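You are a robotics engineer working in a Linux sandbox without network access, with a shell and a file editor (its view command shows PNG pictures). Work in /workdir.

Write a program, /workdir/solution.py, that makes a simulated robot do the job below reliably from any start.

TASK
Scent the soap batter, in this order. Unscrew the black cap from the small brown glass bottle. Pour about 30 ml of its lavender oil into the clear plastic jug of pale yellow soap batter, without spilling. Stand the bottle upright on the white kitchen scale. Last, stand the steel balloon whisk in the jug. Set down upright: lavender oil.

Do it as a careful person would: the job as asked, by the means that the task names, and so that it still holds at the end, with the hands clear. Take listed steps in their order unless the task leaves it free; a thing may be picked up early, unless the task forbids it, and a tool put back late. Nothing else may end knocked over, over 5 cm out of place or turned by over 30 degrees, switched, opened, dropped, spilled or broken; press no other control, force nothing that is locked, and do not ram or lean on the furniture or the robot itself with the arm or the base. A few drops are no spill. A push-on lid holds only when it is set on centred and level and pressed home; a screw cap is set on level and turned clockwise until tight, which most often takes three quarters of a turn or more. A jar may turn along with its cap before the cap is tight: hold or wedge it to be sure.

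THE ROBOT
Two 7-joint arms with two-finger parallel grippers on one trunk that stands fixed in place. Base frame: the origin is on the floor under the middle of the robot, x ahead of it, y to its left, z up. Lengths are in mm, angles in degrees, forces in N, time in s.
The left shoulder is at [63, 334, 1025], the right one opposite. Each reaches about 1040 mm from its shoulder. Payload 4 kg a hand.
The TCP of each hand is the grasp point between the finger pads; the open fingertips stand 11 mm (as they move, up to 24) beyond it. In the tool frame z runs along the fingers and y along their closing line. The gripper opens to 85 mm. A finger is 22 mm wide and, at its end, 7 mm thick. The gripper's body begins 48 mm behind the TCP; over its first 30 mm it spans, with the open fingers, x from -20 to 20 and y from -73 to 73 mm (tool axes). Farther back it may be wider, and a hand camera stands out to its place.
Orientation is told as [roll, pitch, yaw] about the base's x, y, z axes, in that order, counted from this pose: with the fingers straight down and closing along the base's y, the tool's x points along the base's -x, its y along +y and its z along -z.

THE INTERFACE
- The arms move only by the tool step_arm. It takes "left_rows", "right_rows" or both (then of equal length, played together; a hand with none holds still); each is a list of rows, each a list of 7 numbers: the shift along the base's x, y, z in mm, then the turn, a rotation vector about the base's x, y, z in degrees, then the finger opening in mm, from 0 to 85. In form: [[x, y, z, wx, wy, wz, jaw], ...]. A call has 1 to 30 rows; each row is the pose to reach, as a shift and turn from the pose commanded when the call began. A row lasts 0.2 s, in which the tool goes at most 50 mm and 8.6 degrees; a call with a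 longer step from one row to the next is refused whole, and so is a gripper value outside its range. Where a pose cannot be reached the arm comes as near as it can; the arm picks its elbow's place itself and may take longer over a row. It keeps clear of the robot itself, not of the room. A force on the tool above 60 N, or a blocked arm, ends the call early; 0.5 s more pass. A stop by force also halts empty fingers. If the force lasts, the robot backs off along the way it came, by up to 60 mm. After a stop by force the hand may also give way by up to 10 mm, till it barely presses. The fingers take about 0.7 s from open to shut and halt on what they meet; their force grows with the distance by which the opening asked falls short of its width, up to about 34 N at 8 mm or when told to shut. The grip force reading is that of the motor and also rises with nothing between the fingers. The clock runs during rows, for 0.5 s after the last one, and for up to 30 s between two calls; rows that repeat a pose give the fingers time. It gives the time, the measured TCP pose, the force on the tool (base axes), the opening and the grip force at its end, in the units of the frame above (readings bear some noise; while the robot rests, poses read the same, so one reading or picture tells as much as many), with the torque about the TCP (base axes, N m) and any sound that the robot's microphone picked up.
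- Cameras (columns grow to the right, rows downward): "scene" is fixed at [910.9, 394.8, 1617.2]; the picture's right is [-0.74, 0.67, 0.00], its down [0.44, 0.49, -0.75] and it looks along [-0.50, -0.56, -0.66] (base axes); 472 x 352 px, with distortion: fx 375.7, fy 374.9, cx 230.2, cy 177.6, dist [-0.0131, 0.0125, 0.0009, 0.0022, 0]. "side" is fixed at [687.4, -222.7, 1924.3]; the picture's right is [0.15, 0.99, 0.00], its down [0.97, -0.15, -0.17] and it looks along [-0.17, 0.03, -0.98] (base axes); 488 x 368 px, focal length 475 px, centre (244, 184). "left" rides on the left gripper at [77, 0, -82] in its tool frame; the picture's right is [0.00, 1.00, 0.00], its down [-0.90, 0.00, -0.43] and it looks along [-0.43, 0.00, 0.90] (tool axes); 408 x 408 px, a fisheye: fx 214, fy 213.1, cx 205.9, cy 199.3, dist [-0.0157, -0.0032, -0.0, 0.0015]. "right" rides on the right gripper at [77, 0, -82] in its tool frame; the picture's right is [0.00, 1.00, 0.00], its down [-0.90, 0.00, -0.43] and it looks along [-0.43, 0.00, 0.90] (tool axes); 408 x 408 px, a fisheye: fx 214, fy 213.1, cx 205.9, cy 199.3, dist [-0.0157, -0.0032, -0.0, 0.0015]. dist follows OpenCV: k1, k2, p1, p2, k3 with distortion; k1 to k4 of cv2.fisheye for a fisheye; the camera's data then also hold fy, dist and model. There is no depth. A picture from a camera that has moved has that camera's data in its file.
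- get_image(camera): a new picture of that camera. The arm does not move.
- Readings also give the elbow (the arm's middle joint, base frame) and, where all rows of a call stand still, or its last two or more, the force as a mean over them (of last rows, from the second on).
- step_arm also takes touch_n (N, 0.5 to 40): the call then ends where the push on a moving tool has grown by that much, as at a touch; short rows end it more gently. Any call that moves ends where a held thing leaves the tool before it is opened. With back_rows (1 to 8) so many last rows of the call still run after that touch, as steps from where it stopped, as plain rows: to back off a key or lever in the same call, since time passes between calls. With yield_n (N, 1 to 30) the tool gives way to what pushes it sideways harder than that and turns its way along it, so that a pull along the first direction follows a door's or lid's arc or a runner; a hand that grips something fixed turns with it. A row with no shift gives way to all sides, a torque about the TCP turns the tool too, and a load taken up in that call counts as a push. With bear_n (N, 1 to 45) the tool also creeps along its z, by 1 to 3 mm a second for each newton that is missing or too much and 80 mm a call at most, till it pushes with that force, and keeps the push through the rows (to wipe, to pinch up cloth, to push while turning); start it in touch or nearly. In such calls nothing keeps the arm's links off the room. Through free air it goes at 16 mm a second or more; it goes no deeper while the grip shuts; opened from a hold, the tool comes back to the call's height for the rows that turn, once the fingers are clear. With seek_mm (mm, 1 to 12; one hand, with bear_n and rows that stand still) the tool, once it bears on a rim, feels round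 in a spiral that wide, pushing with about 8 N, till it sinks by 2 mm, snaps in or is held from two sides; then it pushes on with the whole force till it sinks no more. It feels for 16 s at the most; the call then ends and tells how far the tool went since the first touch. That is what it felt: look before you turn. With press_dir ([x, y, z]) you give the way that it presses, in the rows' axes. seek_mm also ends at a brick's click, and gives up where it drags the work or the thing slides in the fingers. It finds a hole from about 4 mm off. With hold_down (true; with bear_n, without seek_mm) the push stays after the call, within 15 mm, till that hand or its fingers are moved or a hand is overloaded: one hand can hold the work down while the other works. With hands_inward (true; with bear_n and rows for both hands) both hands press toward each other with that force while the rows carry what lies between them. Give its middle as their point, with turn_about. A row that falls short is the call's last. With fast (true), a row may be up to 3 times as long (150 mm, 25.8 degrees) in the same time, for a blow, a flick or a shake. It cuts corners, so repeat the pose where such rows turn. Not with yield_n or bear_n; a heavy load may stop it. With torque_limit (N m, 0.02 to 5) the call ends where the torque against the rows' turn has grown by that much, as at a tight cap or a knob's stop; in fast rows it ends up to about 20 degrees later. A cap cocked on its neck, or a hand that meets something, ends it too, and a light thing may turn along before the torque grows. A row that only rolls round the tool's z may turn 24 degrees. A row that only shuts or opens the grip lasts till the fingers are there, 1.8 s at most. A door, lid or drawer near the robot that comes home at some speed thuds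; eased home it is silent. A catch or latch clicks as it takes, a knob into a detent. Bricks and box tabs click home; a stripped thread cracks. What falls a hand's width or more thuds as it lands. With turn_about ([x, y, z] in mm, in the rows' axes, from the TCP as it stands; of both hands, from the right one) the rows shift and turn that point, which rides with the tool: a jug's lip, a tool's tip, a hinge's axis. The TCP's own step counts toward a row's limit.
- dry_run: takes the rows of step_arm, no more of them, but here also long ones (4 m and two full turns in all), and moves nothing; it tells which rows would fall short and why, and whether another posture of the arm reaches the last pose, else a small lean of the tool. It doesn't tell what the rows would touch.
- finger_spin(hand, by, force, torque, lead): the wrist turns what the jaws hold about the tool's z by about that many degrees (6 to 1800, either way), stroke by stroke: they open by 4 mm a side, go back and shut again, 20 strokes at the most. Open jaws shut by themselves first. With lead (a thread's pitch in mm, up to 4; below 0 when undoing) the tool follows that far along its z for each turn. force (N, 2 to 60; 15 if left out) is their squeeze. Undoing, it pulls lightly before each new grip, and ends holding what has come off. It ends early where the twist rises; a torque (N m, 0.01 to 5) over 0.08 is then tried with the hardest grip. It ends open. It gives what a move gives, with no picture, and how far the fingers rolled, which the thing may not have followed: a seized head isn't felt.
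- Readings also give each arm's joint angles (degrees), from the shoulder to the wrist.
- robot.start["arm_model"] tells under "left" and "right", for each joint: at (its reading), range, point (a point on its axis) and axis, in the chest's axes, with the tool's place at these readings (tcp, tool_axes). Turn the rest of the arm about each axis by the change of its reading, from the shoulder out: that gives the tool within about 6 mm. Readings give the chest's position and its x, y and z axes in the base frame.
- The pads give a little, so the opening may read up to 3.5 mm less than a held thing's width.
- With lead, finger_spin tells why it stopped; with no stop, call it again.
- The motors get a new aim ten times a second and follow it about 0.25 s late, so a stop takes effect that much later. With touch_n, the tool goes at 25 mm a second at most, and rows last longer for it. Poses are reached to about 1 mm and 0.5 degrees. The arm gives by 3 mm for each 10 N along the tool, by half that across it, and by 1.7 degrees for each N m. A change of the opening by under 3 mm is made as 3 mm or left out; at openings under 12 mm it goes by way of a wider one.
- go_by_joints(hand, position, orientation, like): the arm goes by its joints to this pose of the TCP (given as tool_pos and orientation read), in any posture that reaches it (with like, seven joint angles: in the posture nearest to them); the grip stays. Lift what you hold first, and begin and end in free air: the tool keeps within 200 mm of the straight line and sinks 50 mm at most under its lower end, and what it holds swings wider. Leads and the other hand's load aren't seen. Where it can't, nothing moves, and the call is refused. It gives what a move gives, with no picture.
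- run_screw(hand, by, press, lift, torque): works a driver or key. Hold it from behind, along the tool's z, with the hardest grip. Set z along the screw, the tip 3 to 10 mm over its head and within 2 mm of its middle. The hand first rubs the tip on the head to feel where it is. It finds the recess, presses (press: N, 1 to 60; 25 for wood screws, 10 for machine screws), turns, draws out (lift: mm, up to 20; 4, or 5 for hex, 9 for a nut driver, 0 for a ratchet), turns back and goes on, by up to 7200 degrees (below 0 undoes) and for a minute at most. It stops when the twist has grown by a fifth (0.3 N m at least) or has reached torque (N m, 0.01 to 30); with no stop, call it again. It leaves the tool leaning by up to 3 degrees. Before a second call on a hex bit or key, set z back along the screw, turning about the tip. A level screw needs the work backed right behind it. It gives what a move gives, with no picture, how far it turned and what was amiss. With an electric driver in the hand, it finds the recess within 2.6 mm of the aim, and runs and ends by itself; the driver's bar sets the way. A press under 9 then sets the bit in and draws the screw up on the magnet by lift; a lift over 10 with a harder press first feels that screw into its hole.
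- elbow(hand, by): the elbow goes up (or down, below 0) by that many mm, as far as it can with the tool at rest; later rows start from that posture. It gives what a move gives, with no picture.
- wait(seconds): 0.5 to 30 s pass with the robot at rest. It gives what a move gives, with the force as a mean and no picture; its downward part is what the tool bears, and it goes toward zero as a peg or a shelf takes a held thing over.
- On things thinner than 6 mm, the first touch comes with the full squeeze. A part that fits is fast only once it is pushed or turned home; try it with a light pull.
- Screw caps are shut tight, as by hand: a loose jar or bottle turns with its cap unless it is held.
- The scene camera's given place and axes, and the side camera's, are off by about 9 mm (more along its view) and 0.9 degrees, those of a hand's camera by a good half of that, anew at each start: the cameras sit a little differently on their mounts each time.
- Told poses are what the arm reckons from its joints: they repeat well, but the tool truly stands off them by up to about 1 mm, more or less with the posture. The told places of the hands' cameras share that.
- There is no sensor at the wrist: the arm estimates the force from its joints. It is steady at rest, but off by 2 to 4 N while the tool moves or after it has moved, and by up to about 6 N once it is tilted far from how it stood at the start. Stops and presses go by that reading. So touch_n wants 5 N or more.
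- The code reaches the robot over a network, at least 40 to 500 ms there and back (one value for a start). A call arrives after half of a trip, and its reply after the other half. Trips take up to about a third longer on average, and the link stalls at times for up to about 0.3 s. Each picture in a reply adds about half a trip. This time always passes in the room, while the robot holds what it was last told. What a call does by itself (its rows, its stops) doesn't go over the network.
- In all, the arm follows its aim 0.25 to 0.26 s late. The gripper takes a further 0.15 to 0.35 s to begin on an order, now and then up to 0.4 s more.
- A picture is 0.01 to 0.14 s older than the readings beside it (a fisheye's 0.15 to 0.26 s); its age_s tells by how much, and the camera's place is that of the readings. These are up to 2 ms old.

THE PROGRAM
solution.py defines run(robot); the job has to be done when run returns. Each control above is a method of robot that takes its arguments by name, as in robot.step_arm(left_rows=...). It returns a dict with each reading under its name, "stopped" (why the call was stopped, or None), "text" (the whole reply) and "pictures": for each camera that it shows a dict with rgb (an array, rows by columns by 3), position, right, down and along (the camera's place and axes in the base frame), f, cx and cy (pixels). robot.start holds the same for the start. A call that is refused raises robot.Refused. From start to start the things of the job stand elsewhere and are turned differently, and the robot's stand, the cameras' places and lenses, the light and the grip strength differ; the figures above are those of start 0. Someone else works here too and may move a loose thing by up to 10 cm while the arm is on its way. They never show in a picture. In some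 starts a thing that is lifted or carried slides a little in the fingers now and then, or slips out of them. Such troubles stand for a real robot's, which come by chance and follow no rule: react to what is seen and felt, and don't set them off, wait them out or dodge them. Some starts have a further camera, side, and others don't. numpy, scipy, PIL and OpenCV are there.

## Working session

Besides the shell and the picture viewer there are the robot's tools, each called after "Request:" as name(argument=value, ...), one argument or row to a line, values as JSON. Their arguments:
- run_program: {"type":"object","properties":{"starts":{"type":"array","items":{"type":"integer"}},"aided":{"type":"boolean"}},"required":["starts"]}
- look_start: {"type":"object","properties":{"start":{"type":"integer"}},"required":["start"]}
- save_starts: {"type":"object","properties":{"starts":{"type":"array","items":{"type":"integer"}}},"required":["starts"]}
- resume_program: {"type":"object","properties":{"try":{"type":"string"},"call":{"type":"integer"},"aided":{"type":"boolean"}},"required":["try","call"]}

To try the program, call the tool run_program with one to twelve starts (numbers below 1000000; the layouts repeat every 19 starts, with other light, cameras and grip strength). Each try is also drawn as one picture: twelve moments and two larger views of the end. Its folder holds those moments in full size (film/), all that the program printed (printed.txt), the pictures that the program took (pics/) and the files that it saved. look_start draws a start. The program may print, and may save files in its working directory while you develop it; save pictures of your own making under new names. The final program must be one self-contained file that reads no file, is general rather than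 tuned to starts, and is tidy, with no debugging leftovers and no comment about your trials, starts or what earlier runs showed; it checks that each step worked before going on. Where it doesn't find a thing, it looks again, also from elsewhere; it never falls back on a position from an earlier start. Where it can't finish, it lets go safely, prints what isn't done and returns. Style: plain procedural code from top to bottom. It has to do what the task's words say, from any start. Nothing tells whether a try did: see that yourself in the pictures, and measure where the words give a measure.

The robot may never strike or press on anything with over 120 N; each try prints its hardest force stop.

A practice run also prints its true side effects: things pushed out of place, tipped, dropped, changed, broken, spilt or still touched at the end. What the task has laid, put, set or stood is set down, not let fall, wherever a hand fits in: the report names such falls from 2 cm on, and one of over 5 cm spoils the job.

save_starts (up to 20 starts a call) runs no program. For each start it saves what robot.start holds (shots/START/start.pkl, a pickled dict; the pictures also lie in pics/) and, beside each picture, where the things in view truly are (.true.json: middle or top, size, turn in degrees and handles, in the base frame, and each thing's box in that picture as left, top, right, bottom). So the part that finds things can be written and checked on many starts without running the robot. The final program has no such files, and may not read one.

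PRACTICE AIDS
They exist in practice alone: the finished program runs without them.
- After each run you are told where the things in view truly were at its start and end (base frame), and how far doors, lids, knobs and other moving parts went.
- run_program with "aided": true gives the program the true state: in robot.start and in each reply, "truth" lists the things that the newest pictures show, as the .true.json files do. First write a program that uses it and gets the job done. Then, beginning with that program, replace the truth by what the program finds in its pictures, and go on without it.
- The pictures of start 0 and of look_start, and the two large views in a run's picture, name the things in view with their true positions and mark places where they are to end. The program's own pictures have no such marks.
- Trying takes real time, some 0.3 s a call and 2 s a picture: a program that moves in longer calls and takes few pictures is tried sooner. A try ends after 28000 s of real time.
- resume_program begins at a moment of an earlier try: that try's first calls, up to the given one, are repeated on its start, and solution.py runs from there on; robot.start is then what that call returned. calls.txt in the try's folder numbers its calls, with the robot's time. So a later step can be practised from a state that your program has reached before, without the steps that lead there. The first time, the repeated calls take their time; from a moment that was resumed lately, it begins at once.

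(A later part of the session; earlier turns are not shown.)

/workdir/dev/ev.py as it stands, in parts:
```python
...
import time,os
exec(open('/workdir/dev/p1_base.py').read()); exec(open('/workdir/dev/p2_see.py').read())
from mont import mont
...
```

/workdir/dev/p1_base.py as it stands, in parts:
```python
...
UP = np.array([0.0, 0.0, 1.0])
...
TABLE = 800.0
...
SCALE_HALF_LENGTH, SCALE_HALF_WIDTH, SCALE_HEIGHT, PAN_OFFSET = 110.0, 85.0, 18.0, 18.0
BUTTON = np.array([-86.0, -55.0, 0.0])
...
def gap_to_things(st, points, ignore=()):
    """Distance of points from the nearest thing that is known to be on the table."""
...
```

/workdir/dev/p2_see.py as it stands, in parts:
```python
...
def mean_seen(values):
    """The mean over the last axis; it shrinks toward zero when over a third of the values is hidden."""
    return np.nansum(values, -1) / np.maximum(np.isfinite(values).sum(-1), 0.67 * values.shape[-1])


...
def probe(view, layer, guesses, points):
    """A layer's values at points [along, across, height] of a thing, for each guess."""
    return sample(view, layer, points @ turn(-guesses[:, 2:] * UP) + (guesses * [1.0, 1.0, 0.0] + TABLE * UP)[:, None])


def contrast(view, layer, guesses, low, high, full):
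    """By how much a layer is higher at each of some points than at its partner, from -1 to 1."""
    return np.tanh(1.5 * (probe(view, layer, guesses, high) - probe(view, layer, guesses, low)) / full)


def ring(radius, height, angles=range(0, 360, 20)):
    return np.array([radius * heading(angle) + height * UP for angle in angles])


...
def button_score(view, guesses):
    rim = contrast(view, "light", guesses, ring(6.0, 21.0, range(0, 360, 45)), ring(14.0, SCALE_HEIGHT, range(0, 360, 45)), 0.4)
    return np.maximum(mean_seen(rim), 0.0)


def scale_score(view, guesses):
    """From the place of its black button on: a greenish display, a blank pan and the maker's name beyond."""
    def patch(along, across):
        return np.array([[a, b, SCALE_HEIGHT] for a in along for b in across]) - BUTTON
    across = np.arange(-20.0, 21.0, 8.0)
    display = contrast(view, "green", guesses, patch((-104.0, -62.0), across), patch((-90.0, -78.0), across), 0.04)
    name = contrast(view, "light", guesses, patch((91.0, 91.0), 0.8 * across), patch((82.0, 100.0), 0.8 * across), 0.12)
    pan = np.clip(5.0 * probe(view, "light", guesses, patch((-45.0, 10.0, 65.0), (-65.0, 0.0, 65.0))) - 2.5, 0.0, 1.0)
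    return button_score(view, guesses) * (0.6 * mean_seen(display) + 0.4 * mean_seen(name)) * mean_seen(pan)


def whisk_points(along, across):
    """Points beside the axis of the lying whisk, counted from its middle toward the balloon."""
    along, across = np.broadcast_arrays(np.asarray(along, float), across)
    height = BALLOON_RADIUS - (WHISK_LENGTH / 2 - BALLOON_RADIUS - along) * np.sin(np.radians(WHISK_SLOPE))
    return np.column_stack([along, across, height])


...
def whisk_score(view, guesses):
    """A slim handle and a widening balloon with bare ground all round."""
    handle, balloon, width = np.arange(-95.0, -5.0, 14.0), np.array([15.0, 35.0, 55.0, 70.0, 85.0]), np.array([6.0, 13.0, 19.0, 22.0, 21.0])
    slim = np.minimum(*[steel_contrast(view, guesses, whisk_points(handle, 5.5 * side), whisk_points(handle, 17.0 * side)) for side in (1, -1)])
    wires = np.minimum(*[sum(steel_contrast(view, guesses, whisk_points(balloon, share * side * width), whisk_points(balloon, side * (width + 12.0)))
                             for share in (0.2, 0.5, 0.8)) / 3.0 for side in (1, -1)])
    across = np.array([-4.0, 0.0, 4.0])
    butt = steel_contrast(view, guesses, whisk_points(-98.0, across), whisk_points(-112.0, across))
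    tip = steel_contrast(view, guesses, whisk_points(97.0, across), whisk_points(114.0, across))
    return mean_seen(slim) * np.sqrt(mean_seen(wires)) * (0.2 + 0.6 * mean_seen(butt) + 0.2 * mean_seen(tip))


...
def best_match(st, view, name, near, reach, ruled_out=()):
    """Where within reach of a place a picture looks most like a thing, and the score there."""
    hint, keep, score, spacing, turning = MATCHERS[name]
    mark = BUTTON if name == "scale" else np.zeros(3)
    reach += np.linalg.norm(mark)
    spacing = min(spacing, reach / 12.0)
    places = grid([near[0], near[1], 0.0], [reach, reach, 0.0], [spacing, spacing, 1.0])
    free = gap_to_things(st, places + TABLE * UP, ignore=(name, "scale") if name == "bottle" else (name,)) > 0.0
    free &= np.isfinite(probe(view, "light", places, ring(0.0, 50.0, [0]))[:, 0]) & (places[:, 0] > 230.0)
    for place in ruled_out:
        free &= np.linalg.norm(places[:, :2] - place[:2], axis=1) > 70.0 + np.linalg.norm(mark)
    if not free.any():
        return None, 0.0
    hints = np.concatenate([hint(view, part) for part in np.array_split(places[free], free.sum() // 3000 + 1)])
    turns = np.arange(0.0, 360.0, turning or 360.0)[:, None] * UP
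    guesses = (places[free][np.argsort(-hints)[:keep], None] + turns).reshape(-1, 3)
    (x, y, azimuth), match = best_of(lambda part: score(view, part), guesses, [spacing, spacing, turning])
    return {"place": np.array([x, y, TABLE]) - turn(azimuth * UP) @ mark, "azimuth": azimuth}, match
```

View /workdir/dev/a.png

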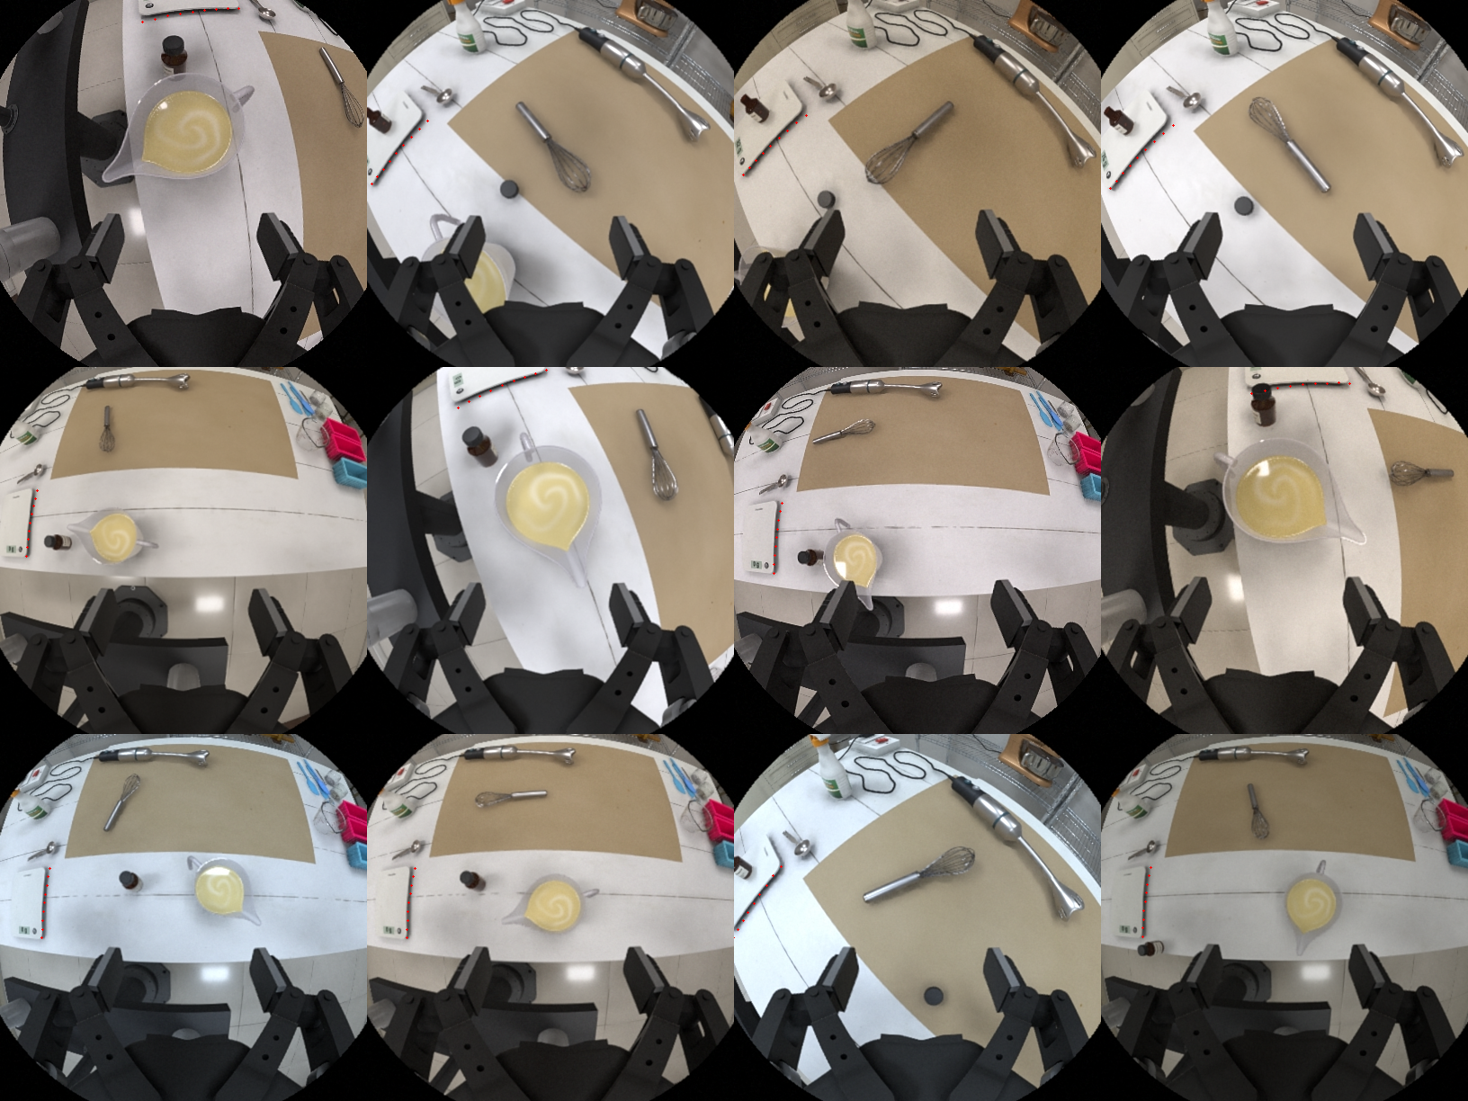

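```bash
cd /workdir/dev; python - <<'E'
s=open('p2_see.py').read()
s=s.replace('''    free = gap_to_things(st, places + TABLE * UP, ignore=(name, "scale") if name == "bottle" else (name,)) > 0.0
    free &= np.isfinite(probe(view, "light", places, ring(0.0, 50.0, [0]))[:, 0]) & (places[:, 0] > 230.0)
''','''    free = np.isfinite(probe(view, "light", places, ring(0.0, 50.0, [0]))[:, 0]) & (places[:, 0] > 230.0)
    if name == "whisk":  # the dark edge of another thing looks much like it
        free &= gap_to_things(st, places + TABLE * UP, ignore=("whisk", "cap")) > 22.0
''')
s=s.replace('''    pan = np.clip(5.0 * probe(view, "light", guesses, patch((-45.0, 10.0, 65.0), (-65.0, 0.0, 65.0))) - 2.5, 0.0, 1.0)
    return button_score(view, guesses) * (0.6 * mean_seen(display) + 0.4 * mean_seen(name)) * mean_seen(pan)
''','''    blank = np.vstack([patch((-50.0, 10.0, 70.0), (-65.0, 0.0, 65.0)), patch((-103.0, -65.0), (-55.0, -20.0, 20.0, 55.0))])
    white = np.clip(6.0 * probe(view, "light", guesses, blank) - 8.0 * np.abs(probe(view, "brown", guesses, blank)) - 2.5, 0.0, 1.0)
    return button_score(view, guesses) * mean_seen(display) * (0.7 + 0.3 * mean_seen(name)) * mean_seen(white) ** 2
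''')
s=s.replace('''    return mean_seen(slim) * np.sqrt(mean_seen(wires)) * (0.2 + 0.6 * mean_seen(butt) + 0.2 * mean_seen(tip))
''','''    ground = probe(view, "light", guesses, whisk_points([-116, -85, -45, -5, 35, 80, 118, 80, 35, -5, -45, -85],
                                                        [0, 24, 24, 24, 30, 38, 0, -38, -30, -24, -24, -24]))
    even = 1.0 - mean_seen(np.clip(5.0 * np.abs(ground - np.roll(ground, 1, 1)) - 0.3, 0.0, 1.0))
    return mean_seen(slim) * np.sqrt(mean_seen(wires)) * (0.2 + 0.6 * mean_seen(butt) + 0.2 * mean_seen(tip)) * even
''')
open('p2_see.py','w').write(s)
E
(python v5.py scale "[1,2,4,14,46]" b.png > /tmp/sc.txt &  python v5.py whisk "[1,2,5,46,47,48]" a.png > /tmp/wh.txt; wait); cat /tmp/sc.txt /tmp/wh.txt
```

```text
t1 1:0.79(  1.3,  3.2,   1) f0.38 2:0.90(  2.8,  4.6,   1) f0.24 4:0.81(  1.0,  3.4,   2) f0.34 14:0.92( -2.7,  3.1,   2) f0.39 46:0.07(184.4,-50.9,  -2) f0.38 1.4
t5 1:0.78(  2.8,  3.7,   1) f0.34 2:0.72(  2.0,  1.1,   2) f0.28 4:0.67(  1.0,  2.7,   2) f0.34 14:0.82( -1.7,  3.2,   1) f0.30 46:0.10(178.4,-64.7, -12) f0.50 1.4
21 1:0.80(  1.8,  5.2,   0) f0.30 2:0.88(  0.0,  2.9,   1) f0.25 4:0.75( -1.5,  3.7,   2) f0.31 14:0.92( -3.0,  2.4,  -0) f0.35 46:0.65( -7.0, 11.1,   3) f0.39 1.3
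23 1:0.80( -1.2, -1.3,   1) f0.32 2:0.87(  4.5,  0.2,   2) f0.28 4:0.77(  1.8,  3.1,   2) f0.41 14:0.82( -0.2, -1.5,   0) f0.35 46:0.12( 50.1, -4.7,  66) f0.44 1.4
25 1:0.78(  3.8,  2.7,   1) f0.34 2:0.84(  3.0,  2.7,   2) f0.27 4:0.79(  2.3,  2.6,   1) f0.34 14:0.82( -1.0,  0.9,  -0) f0.32 46:0.10(185.5,-44.3,   1) f0.44 1.4
26 1:0.86( -2.2, -2.3,   1) f0.27 2:0.90(  0.3,  2.4,   1) f0.26 4:0.81( -0.5,  2.1,   2) f0.32 14:0.89(  0.5, -2.0,   0) f0.35 46: -                      f0.62 1.2
27 1:0.81(  2.8, -2.5,   2) f0.34 2:0.79(  1.0,  0.5,   2) f0.20 4:0.85(  0.5,  3.0,   2) f0.30 0.8
28 1:0.59(  1.3, -6.1,   2) f0.31 2:0.81(  6.2,  1.8,   0) f0.21 4:0.75(  0.5,  5.7,   2) f0.29 14:0.85(  2.5,  2.5,   0) f0.38 46:0.15(115.5, 32.6,  -1) f0.35 1.3
29 1:0.87(  0.0,  0.6,   1) f0.31 2:0.81(  1.5,  2.9,   1) f0.25 4:0.81(  0.5,  3.4,   2) f0.35 14:0.90( -1.0,  0.5,   0) f0.37 46:0.17(111.8, 30.7,  -8) f0.34 1.4
30 1:0.81( -2.5, -0.0,   1) f0.36 2:0.88( -0.2,  4.0,   2) f0.20 4:0.72( -1.2,  3.1,   2) f0.30 14:0.91( -1.0, -1.8,   0) f0.37 46:0.64(  0.5, -1.6,   2) f0.45 1.4
31 1:0.77( -0.7, -3.9,   1) f0.36 2:0.76(  4.0,  3.9,   1) f0.21 4:0.77(  0.0,  5.4,   2) f0.28 14:0.95(  1.0,  0.6,   1) f0.41 46:0.24( 91.3,116.8,   8) f0.35 1.4
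32 1:0.81(  3.3,  7.1,   1) f0.26 2:0.81(  2.8,  2.7,   2) f0.28 4:0.82(  0.3,  4.6,   2) f0.38 14:0.82( -2.7,  3.5,   0) f0.42 46:0.15( 87.0,133.8,  -3) f0.41 1.5
33 1:0.82(  0.3, -1.6,   1) f0.34 2:0.88(  3.0,  4.7,   2) f0.29 4:0.82(  0.5,  4.6,   2) f0.33 14:0.95(  0.0,  0.6,   1) f0.39 46:0.15( 79.5, 66.7,  22) f0.41 1.5
34 1:0.79( -1.2,  4.1,   1) f0.33 2:0.92(  5.0, -0.3,   1) f0.26 4:0.81(  3.3,  1.6,   2) f0.37 14:0.83( -3.5,  2.2,   1) f0.34 46:0.15(114.8, 22.8, -13) f0.35 1.5
[(np.float64(0.62), '26', 46, array([878.2, 147.4, 800. ])), (np.float64(0.5), 't5', 46, array([831.6, 207.1, 800. ])), (np.float64(0.45), '30', 46, array([882.5, 124.7, 800. ])), (np.float64(0.44), '23', 46, array([879.3, 200.7, 800. ])), (np.float64(0.44), '25', 46, array([886.1, 204.5, 800. ])), (np.float64(0.42), '32', 14, array([855. , 368.9, 800. ])), (np.float64(0.41), '32', 46, array([934.1, 259. , 800. ])), (np.float64(0.41), '33', 46, array([832.1, 201.4, 800. ])), (np.float64(0.41), '31', 14, array([814.3, 319.7, 800. ])), (np.float64(0.41), '23', 4, array([723.7, 146.4, 800. ])), (np.float64(0.39), '21', 46, array([961.5, 237. , 800. ])), (np.float64(0.39), 't1', 14, array([802.8, 267.6, 800. ]))]
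t1 1:0.44( -4.4, -1.5,  -2) f0.23 2:0.47( -5.9,  1.7,  -0) f0.20 5:0.36(  1.6,-17.8,  -3) f0.15 46:0.58( -5.5,  0.5,  -1) f0.17 47:0.67( -2.2, -2.0,   0) f0.28 48:0.48( -1.4,  0.4,   2) f0.23 6.9
t5 1:0.37( -4.4, -0.1,   3) f0.17 2:0.63( -6.3, -3.1,  -0) f0.18 5:0.42(  1.1, 10.2,   1) f0.34 46:0.53( -2.8,  0.2,   1) f0.24 47:0.61( -5.9,  0.6,   1) f0.29 48:0.52( -4.1,  0.7,   0) f0.19 6.8
21 1:0.58( -8.2, -4.3,   1) f0.24 2:0.51( -3.7, -4.4,   1) f0.15 5:0.61( -1.1, -3.4,   0) f0.21 46:0.45( -0.3, -1.1,   1) f0.15 47:0.60( -5.0, -1.1,   0) f0.34 48:0.42( -3.6, -2.2,  -1) f0.25 6.7
23 1:0.38(  0.5, 15.3,  -1) f0.22 2:0.48(-10.1, -6.8,   0) f0.20 5:0.40( -5.8, 19.4,   3) f0.19 46:0.58( -4.5,  0.4,   0) f0.21 47:0.62( -0.8,  0.8,   0) f0.34 48:0.56( -3.8, -2.2,  -2) f0.22 7.0
25 1:0.32(  1.7, -0.6,  -2) f0.23 2:0.46( -3.6, -4.3,   0) f0.17 5:0.34( -3.2, 12.4,   0) f0.23 46:0.58( -3.1, -0.9,   0) f0.20 47:0.64( -3.4,  0.4,   0) f0.31 48:0.50(  0.3, -1.4,  -1) f0.24 6.7
26 1:0.34(  7.0,-16.1,  -0) f0.23 2:0.34( -8.3,-11.9,  -1) f0.17 5:0.05( 25.7,-29.6,  -3) f0.06 46:0.68( -0.6, -1.3,   0) f0.24 47:0.69( -2.0, -0.4,  -0) f0.23 48:0.44( -2.0, -0.6,  -0) f0.21 6.2
27 1:0.68( -5.5,  1.2,   1) f0.22 2:0.32( -7.2, -8.8,  -9) f0.13 5:0.65( -8.0, -3.8,  -1) f0.19 3.2
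28 1:0.35( -1.9, -3.1,   0) f0.21 2:0.40( -0.8, -4.7,   3) f0.14 5:0.00( 33.8,-17.0, -92) f0.26 46:0.60( -2.7, -2.0,   1) f0.18 47:0.64( -3.3,  2.3,   1) f0.32 48:0.47( -5.5,  0.2,  -0) f0.22 6.6
29 1:0.37(  7.6, -9.9,   1) f0.20 2:0.44( -2.9,  0.6,  -0) f0.15 5:0.50(  0.9,-15.1,  -3) f0.15 46:0.70( -2.4, -0.4,  -1) f0.22 47:0.64(  0.7, -1.3,  -0) f0.20 48:0.51(  0.6,  1.2,   1) f0.19 7.1
30 1:0.44( -0.3,  6.9,  -1) f0.22 2:0.45(  2.2,  4.6,   0) f0.14 5:0.23( -4.0,  1.6,  -2) f0.15 46:0.61( -3.9,  1.7,   0) f0.23 47:0.70( -0.3,  1.2,   0) f0.20 48:0.52(  1.2,  2.4,   0) f0.23 7.2
31 1:0.39(  1.6, -9.8,   2) f0.20 2:0.50(  2.7,  3.0,  -0) f0.15 5:0.14(-27.6,-15.4, 178) f0.10 46:0.49(  1.6, -2.4,   0) f0.22 47:0.73( -0.7,  1.1,   0) f0.25 48:0.51( -1.2, -0.4,  -0) f0.15 6.8
32 1:0.63(-11.0, -5.0,   0) f0.24 2:0.57( -7.7, -1.1,   0) f0.19 5:0.64( -1.6, -3.7,  -0) f0.17 46:0.58( -0.7, -0.8,   1) f0.18 4.4
33 1:0.38( -3.6,  2.0,   1) f0.21 2:0.59(  2.0, -0.6,   0) f0.17 5:0.40( -1.3, 13.3,   2) f0.18 46:0.64( -2.2, -0.5,   0) f0.17 47:0.70( -1.4,  1.7,   0) f0.22 48:0.49(  2.3,  2.2,   0) f0.21 7.0
34 1:0.57( -5.6, -2.1,  -1) f0.22 2:0.40( -3.2,  7.9,  -3) f0.18 5:0.59( -5.5, -6.8,  -3) f0.18 46:0.71( -5.3, -0.9,  -0) f0.22 47:0.68( -5.1, -1.5,   0) f0.25 48:0.49( -3.5, -1.4,   0) f0.24 7.2
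[(np.float64(0.34), 't5', 5, array([327.4,  69.9, 800. ])), (np.float64(0.34), '23', 47, array([ 972. , -290.9,  800. ])), (np.float64(0.34), '21', 47, array([1021.9, -309.6,  800. ])), (np.float64(0.32), '28', 47, array([1025.2, -290.9,  800. ])), (np.float64(0.31), '25', 47, array([ 970.9, -308.5,  800. ])), (np.float64(0.29), 't5', 47, array([ 933. , -245.9,  800. ])), (np.float64(0.28), 't1', 47, array([ 972.4, -358.4,  800. ])), (np.float64(0.26), '28', 5, array([689.2, 111.9, 800. ])), (np.float64(0.25), '21', 48, array([ 811.9, -116.5,  800. ])), (np.float64(0.25), '31', 47, array([ 710.2, -117.6,  800. ])), (np.float64(0.25), '34', 47, array([ 719.6, -149.9,  800. ])), (np.float64(0.24), '26', 46, array([ 967.9, -339.2,  800. ]))]
```

View /workdir/dev/a.png

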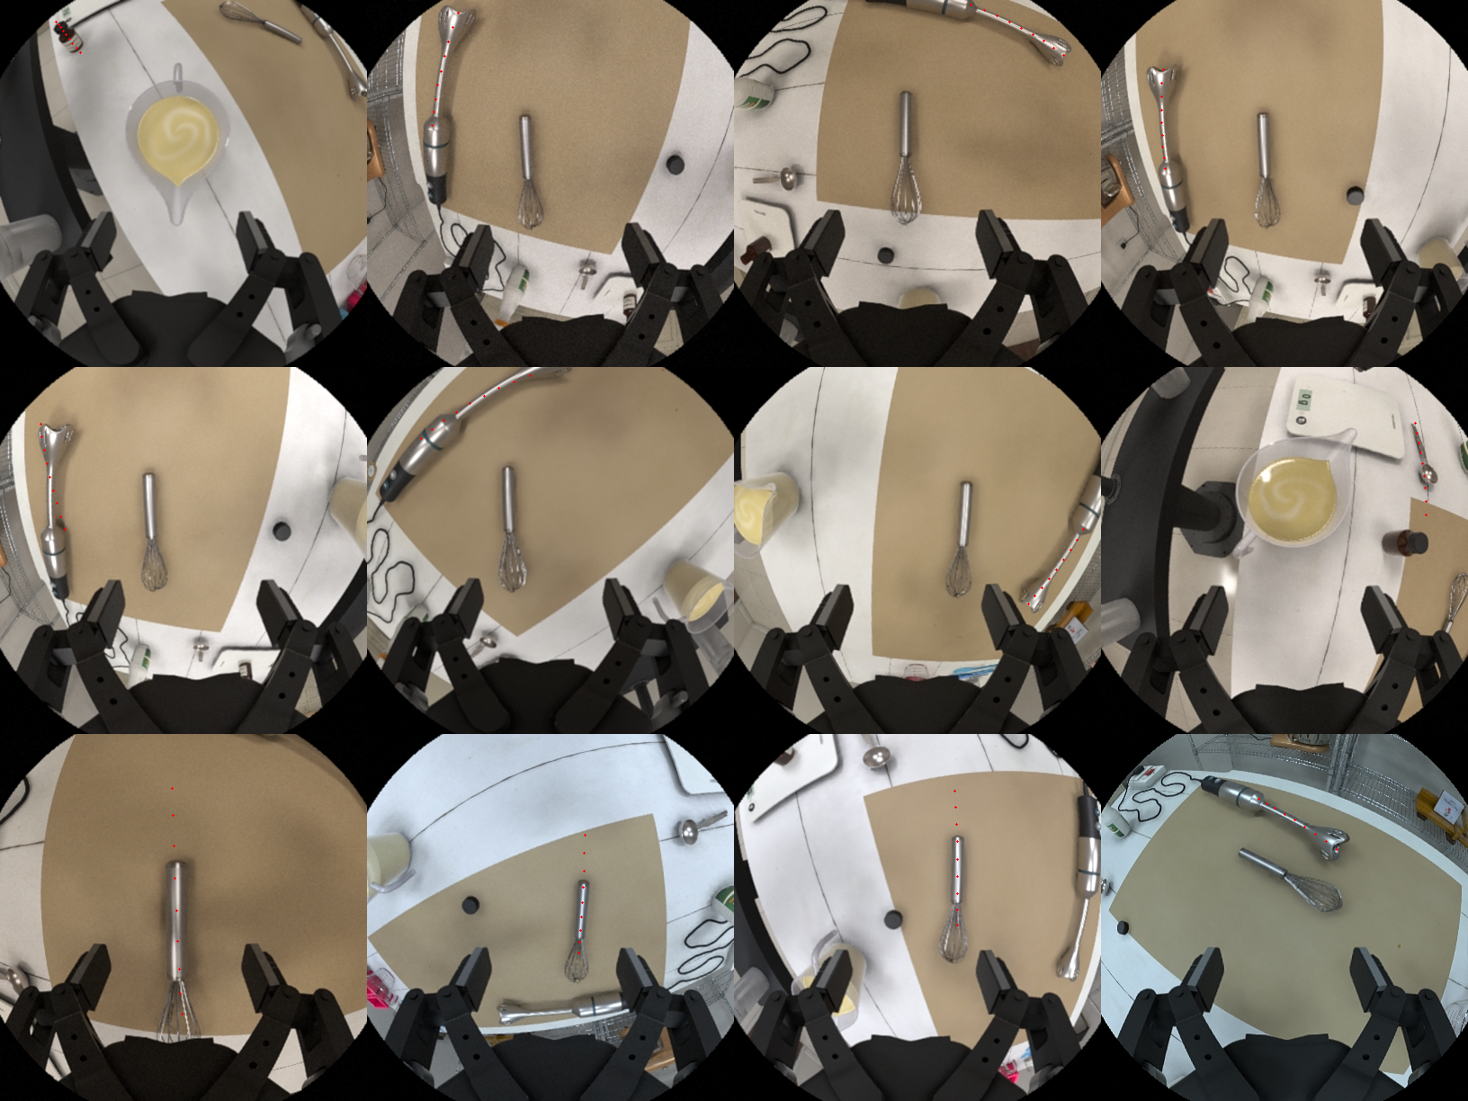

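```bash
cd /workdir/dev; python - <<'E'
s=open('p2_see.py').read()
i=s.index('def scale_score'); j=s.index('def whisk_points')
s=s[:i]+'''def scale_score(view, guesses):
    """From the place of its black button on: a pale green display in a white plate, the maker's name beyond."""
    def patch(along, across):
        return np.array([[a, b, SCALE_HEIGHT] for a in along for b in across]) - BUTTON

    across = np.arange(-20.0, 21.0, 8.0)
    display = patch((-90.0, -78.0), across)
    greener = mean_seen(contrast(view, "green", guesses, patch((-104.0, -62.0), across), display, 0.04))
    pale = mean_seen(np.clip(2.5 - 10.0 * probe(view, "green", guesses, np.vstack([display, ring(6.0, 21.0)])), 0.0, 1.0))
    name = mean_seen(contrast(view, "light", guesses, patch((91.0, 91.0), 0.8 * across), patch((82.0, 100.0), 0.8 * across), 0.12))
    plate = np.vstack([patch((-50.0, 10.0, 70.0), (-65.0, 0.0, 65.0)), patch((-103.0, -65.0), (-55.0, -20.0, 20.0, 55.0))])
    white = np.clip(6.0 * probe(view, "light", guesses, plate) - 8.0 * np.abs(probe(view, "brown", guesses, plate)) - 2.5, 0.0, 1.0)
    return button_score(view, guesses) * greener * pale * (0.6 + 0.4 * name) * mean_seen(white) ** 2


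'''+s[j:]
open('p2_see.py','w').write(s)
E
(python v5.py scale "[1,2,4,13,14,46]" b.png > /tmp/sc.txt &  python v5.py bottle "[1,2,4,5,6,7]" a.png > /tmp/wh.txt; wait); cat /tmp/sc.txt /tmp/wh.txt
```

```text
t1 1:0.78(  1.3,  3.0,   1) f0.22 2:0.90(  2.8,  4.6,   1) f0.21 4:0.81(  1.0,  3.4,   2) f0.26 13:0.09(149.1, -3.7, -51) f0.33 14:0.92( -3.0,  3.1,   2) f0.33 46:0.07(183.9,-57.8,  -6) f0.23 2.0
t5 1:0.78(  3.0,  3.4,   1) f0.20 2:0.72(  2.0,  1.1,   2) f0.24 4:0.67(  1.0,  2.7,   2) f0.26 13:0.16( -0.1, -7.8,  -2) f0.09 14:0.81( -1.7,  3.2,   1) f0.26 46:0.08(178.4,-64.7, -12) f0.40 2.1
21 1:0.79(  1.8,  5.2,   0) f0.24 2:0.88(  0.0,  2.9,   1) f0.21 4:0.75( -1.5,  3.7,   2) f0.24 13:0.06( 50.3,-145.5,-116) f0.26 14:0.91( -3.0,  2.1,   0) f0.29 46:0.63( -7.0, 11.1,   2) f0.20 2.0
23 1:0.79( -1.2, -1.5,   1) f0.18 2:0.87(  4.5,  0.2,   2) f0.23 4:0.76(  2.3,  2.5,   2) f0.23 13:0.06(-83.0,-69.4, 177) f0.22 14:0.82( -0.5, -1.8,   0) f0.29 46:0.10( 49.7, -4.5,  67) f0.34 2.0
25 1:0.78(  4.0,  2.7,   1) f0.19 2:0.84(  3.0,  2.7,   2) f0.23 4:0.79(  2.3,  2.6,   1) f0.26 13:0.07( 41.4,-155.2,-108) f0.21 14:0.82( -1.0,  0.9,  -0) f0.27 46:0.08(185.5,-44.3,   1) f0.33 1.9
26 1:0.85( -2.2, -2.3,   1) f0.23 2:0.90(  0.3,  2.2,   1) f0.21 4:0.81( -0.2,  1.7,   2) f0.24 13:0.06(112.8,-107.0, -41) f0.20 14:0.88(  0.3, -2.1,   0) f0.28 46: -                      f0.45 1.8
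27 1:0.81(  2.8, -2.9,   1) f0.19 2:0.79(  1.0,  0.5,   2) f0.18 4:0.85(  0.8,  2.6,   2) f0.23 0.9
28 1:0.58(  1.3, -6.1,   2) f0.26 2:0.81(  6.2,  1.8,   0) f0.17 4:0.75(  0.8,  5.7,   2) f0.22 13:0.07( 60.9, -8.8,  30) f0.25 14:0.85(  2.5,  2.5,   0) f0.31 46:0.13(115.5, 32.6,  -1) f0.28 1.9
29 1:0.87(  0.0,  0.6,   1) f0.23 2:0.80(  1.5,  2.9,   1) f0.22 4:0.81(  0.3,  3.4,   2) f0.26 13:0.07(111.4,-110.8, -42) f0.22 14:0.90( -1.0,  0.5,   0) f0.30 46:0.15(111.8, 30.7,  -8) f0.22 1.9
30 1:0.80( -2.5, -0.0,   1) f0.25 2:0.88( -0.5,  3.6,   1) f0.19 4:0.72( -1.2,  2.8,   2) f0.23 13:0.08( 58.7,-147.5,-103) f0.26 14:0.91( -1.2, -1.9,   0) f0.31 46:0.64(  0.5, -2.2,   2) f0.32 1.9
31 1:0.77( -0.7, -3.9,   1) f0.19 2:0.75(  4.0,  3.9,   1) f0.18 4:0.76(  0.3,  5.0,   2) f0.22 13:0.06(-61.5,-98.1,-166) f0.21 14:0.95(  0.8,  0.4,   0) f0.35 46:0.24( 91.3,116.8,   8) f0.23 2.0
32 1:0.81(  3.3,  7.1,   1) f0.18 2:0.81(  2.8,  2.7,   2) f0.24 4:0.82(  0.3,  4.6,   2) f0.28 13:0.06(112.2,-109.6, -41) f0.26 14:0.82( -2.7,  3.5,   0) f0.35 46:0.15( 87.0,133.8,  -3) f0.29 1.8
33 1:0.82(  0.3, -1.6,   1) f0.18 2:0.88(  3.0,  4.7,   2) f0.25 4:0.82(  0.5,  4.6,   2) f0.24 13:0.06(119.0,-36.7, -26) f0.19 14:0.94(  0.0,  0.6,   1) f0.32 46:0.13( 79.2, 67.7,  22) f0.25 1.8
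34 1:0.79( -1.0,  3.7,   1) f0.20 2:0.92(  5.0, -0.3,   1) f0.22 4:0.81(  3.5,  1.5,   2) f0.21 13:0.06( 25.3,  8.2, 115) f0.24 14:0.82( -3.5,  2.2,   1) f0.29 46:0.13(114.8, 22.8, -13) f0.21 1.9
[(np.float64(0.45), '26', 46, array([876.2, 141.2, 800. ])), (np.float64(0.4), 't5', 46, array([831.1, 205.5, 800. ])), (np.float64(0.35), '32', 14, array([855. , 368.9, 800. ])), (np.float64(0.35), '31', 14, array([814.3, 319.7, 800. ])), (np.float64(0.34), '23', 46, array([878.8, 199.1, 800. ])), (np.float64(0.33), 't1', 13, array([941.7,  85.3, 800. ])), (np.float64(0.33), '25', 46, array([883. , 203.7, 800. ])), (np.float64(0.33), 't1', 14, array([802.8, 267.6, 800. ])), (np.float64(0.32), '33', 14, array([757.8, 317.6, 800. ])), (np.float64(0.32), '30', 46, array([882.6, 124.9, 800. ])), (np.float64(0.31), '28', 14, array([873.2, 325.5, 800. ])), (np.float64(0.31), '30', 14, array([800.3, 254.8, 800. ]))]
t1 1:0.82( -0.6, -1.0) f0.29 2:0.88( -2.5,  4.1) f0.31 4:0.89( -4.2,  2.0) f0.22 5:0.26(-11.1,  0.6) f0.13 6:0.90(  1.6,  0.8) f0.19 7:0.81(  0.2, -0.0) f0.15 1.7
t5 1:0.78( -2.1, -3.8) f0.28 2:0.60( -4.6,  2.0) f0.31 4:0.76( -4.5,  1.9) f0.14 5:0.77( -5.5, -0.6) f0.14 6:0.86(  1.2, -0.1) f0.15 7:0.49(  0.5, -0.7) f0.10 1.4
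21 1:0.70(  6.1, -1.6) f0.30 2:0.88( -2.5,  2.5) f0.29 4:0.86( -3.9,  2.1) f0.18 5:0.89(  0.0,  2.0) f0.12 6:0.90( -1.3,  2.3) f0.16 7:0.72( -3.0,  2.3) f0.14 1.5
23 1:0.89( -5.5,  0.4) f0.28 2:0.93(  2.4,  3.4) f0.31 4:0.35(-11.9,  1.8) f0.15 5:0.87( -8.7, -0.9) f0.17 6:0.93(  2.3, -1.6) f0.25 7:0.83(  0.6, -1.2) f0.10 1.5
25 1:0.90(  0.1, -2.4) f0.26 2:0.90( -3.8,  3.8) f0.30 4:0.00( -3.2, 24.4) f0.18 5:0.86( -4.2, -0.8) f0.13 6:0.89(  1.2,  0.3) f0.20 7:0.80( -0.9, -0.5) f0.12 1.6
26 1:0.87( -8.7,  0.4) f0.23 2:0.84( -1.9,  1.3) f0.32 4:0.85( -2.3,  1.0) f0.12 5: -                      f0.09 6:0.88( -0.1,  0.6) f0.24 7:0.80( -0.4,  0.3) f0.14 1.6
27 1:0.84( -7.8, -3.4) f0.28 2:0.52( -2.5,  2.8) f0.28 4:0.61( -6.2,  0.6) f0.15 5:0.18(-14.4, -1.4) f0.17 6:0.74(  1.2,  0.2) f0.10 7:0.72( -0.5,  0.2) f0.12 1.5
28 1:0.86( -5.2, -3.7) f0.28 2:0.74( -0.4,  5.9) f0.28 4:0.74( -8.5,  3.0) f0.20 5:0.86(  0.6,  2.9) f0.15 6:0.84(  2.0,  0.6) f0.24 7:0.76( -0.6, -0.0) f0.10 1.6
29 1:0.94( -3.3, -1.5) f0.31 2:0.90( -3.6,  2.3) f0.29 4: -                      f0.14 5:0.90( -3.5,  0.1) f0.14 6:0.91(  0.9,  0.5) f0.12 7:0.80( -0.5,  0.1) f0.07 1.5
30 1:0.92( -6.4,  1.6) f0.30 2:0.86( -6.1,  0.9) f0.27 4:0.82( -6.3,  1.1) f0.13 5: -                      f0.14 6:0.86( -0.5,  0.9) f0.21 7:0.77( -1.9,  0.2) f0.12 1.5
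31 1:0.90( -2.7, -1.3) f0.25 2:0.80( -8.9,  4.0) f0.25 4:0.00(-12.3, 26.7) f0.12 5:0.04(-28.9,  1.7) f0.11 6:0.82(  1.5,  0.4) f0.16 7:0.77( -0.1, -0.3) f0.08 1.5
32 1:0.89(  1.7, -3.0) f0.27 2:0.91( -1.5,  3.9) f0.31 4:0.06(-36.8,  2.6) f0.19 5:0.90( -0.9,  0.8) f0.16 6:0.92(  1.4,  0.3) f0.22 7:0.84(  0.2,  0.5) f0.08 1.6
33 1:0.92( -4.7, -1.0) f0.28 2:0.92( -4.0,  3.2) f0.31 4:0.91( -6.9,  1.4) f0.12 5:0.90( -5.3, -0.1) f0.12 6:0.93(  1.6,  1.2) f0.22 7:0.84(  0.8,  0.5) f0.09 1.5
34 1:0.82( -0.1, -0.8) f0.26 2:0.93( -0.9,  6.7) f0.30 4: -                      f0.14 5:0.82( -1.5,  0.3) f0.11 6:0.92(  1.8, -0.6) f0.12 7:0.80( -0.5,  0.1) f0.09 1.4
[(np.float64(0.32), '26', 2, array([ 934. , -107.5,  800. ])), (np.float64(0.31), 't1', 2, array([946. , -57.2, 800. ])), (np.float64(0.31), '32', 2, array([993.2,  25.2, 800. ])), (np.float64(0.31), '23', 2, array([955.5, -20.5, 800. ])), (np.float64(0.31), '29', 1, array([940. , -73.8, 800. ])), (np.float64(0.31), '33', 2, array([901. , -16.5, 800. ])), (np.float64(0.31), 't5', 2, array([892.8, -63.8, 800. ])), (np.float64(0.3), '25', 2, array([943., -64., 800.])), (np.float64(0.3), '34', 2, array([ 947.5, -111.2,  800. ])), (np.float64(0.3), '30', 1, array([ 931. , -121.8,  800. ])), (np.float64(0.3), '21', 1, array([994., -67., 800.])), (np.float64(0.29), 't1', 1, array([ 944.8, -116.5,  800. ]))]
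```

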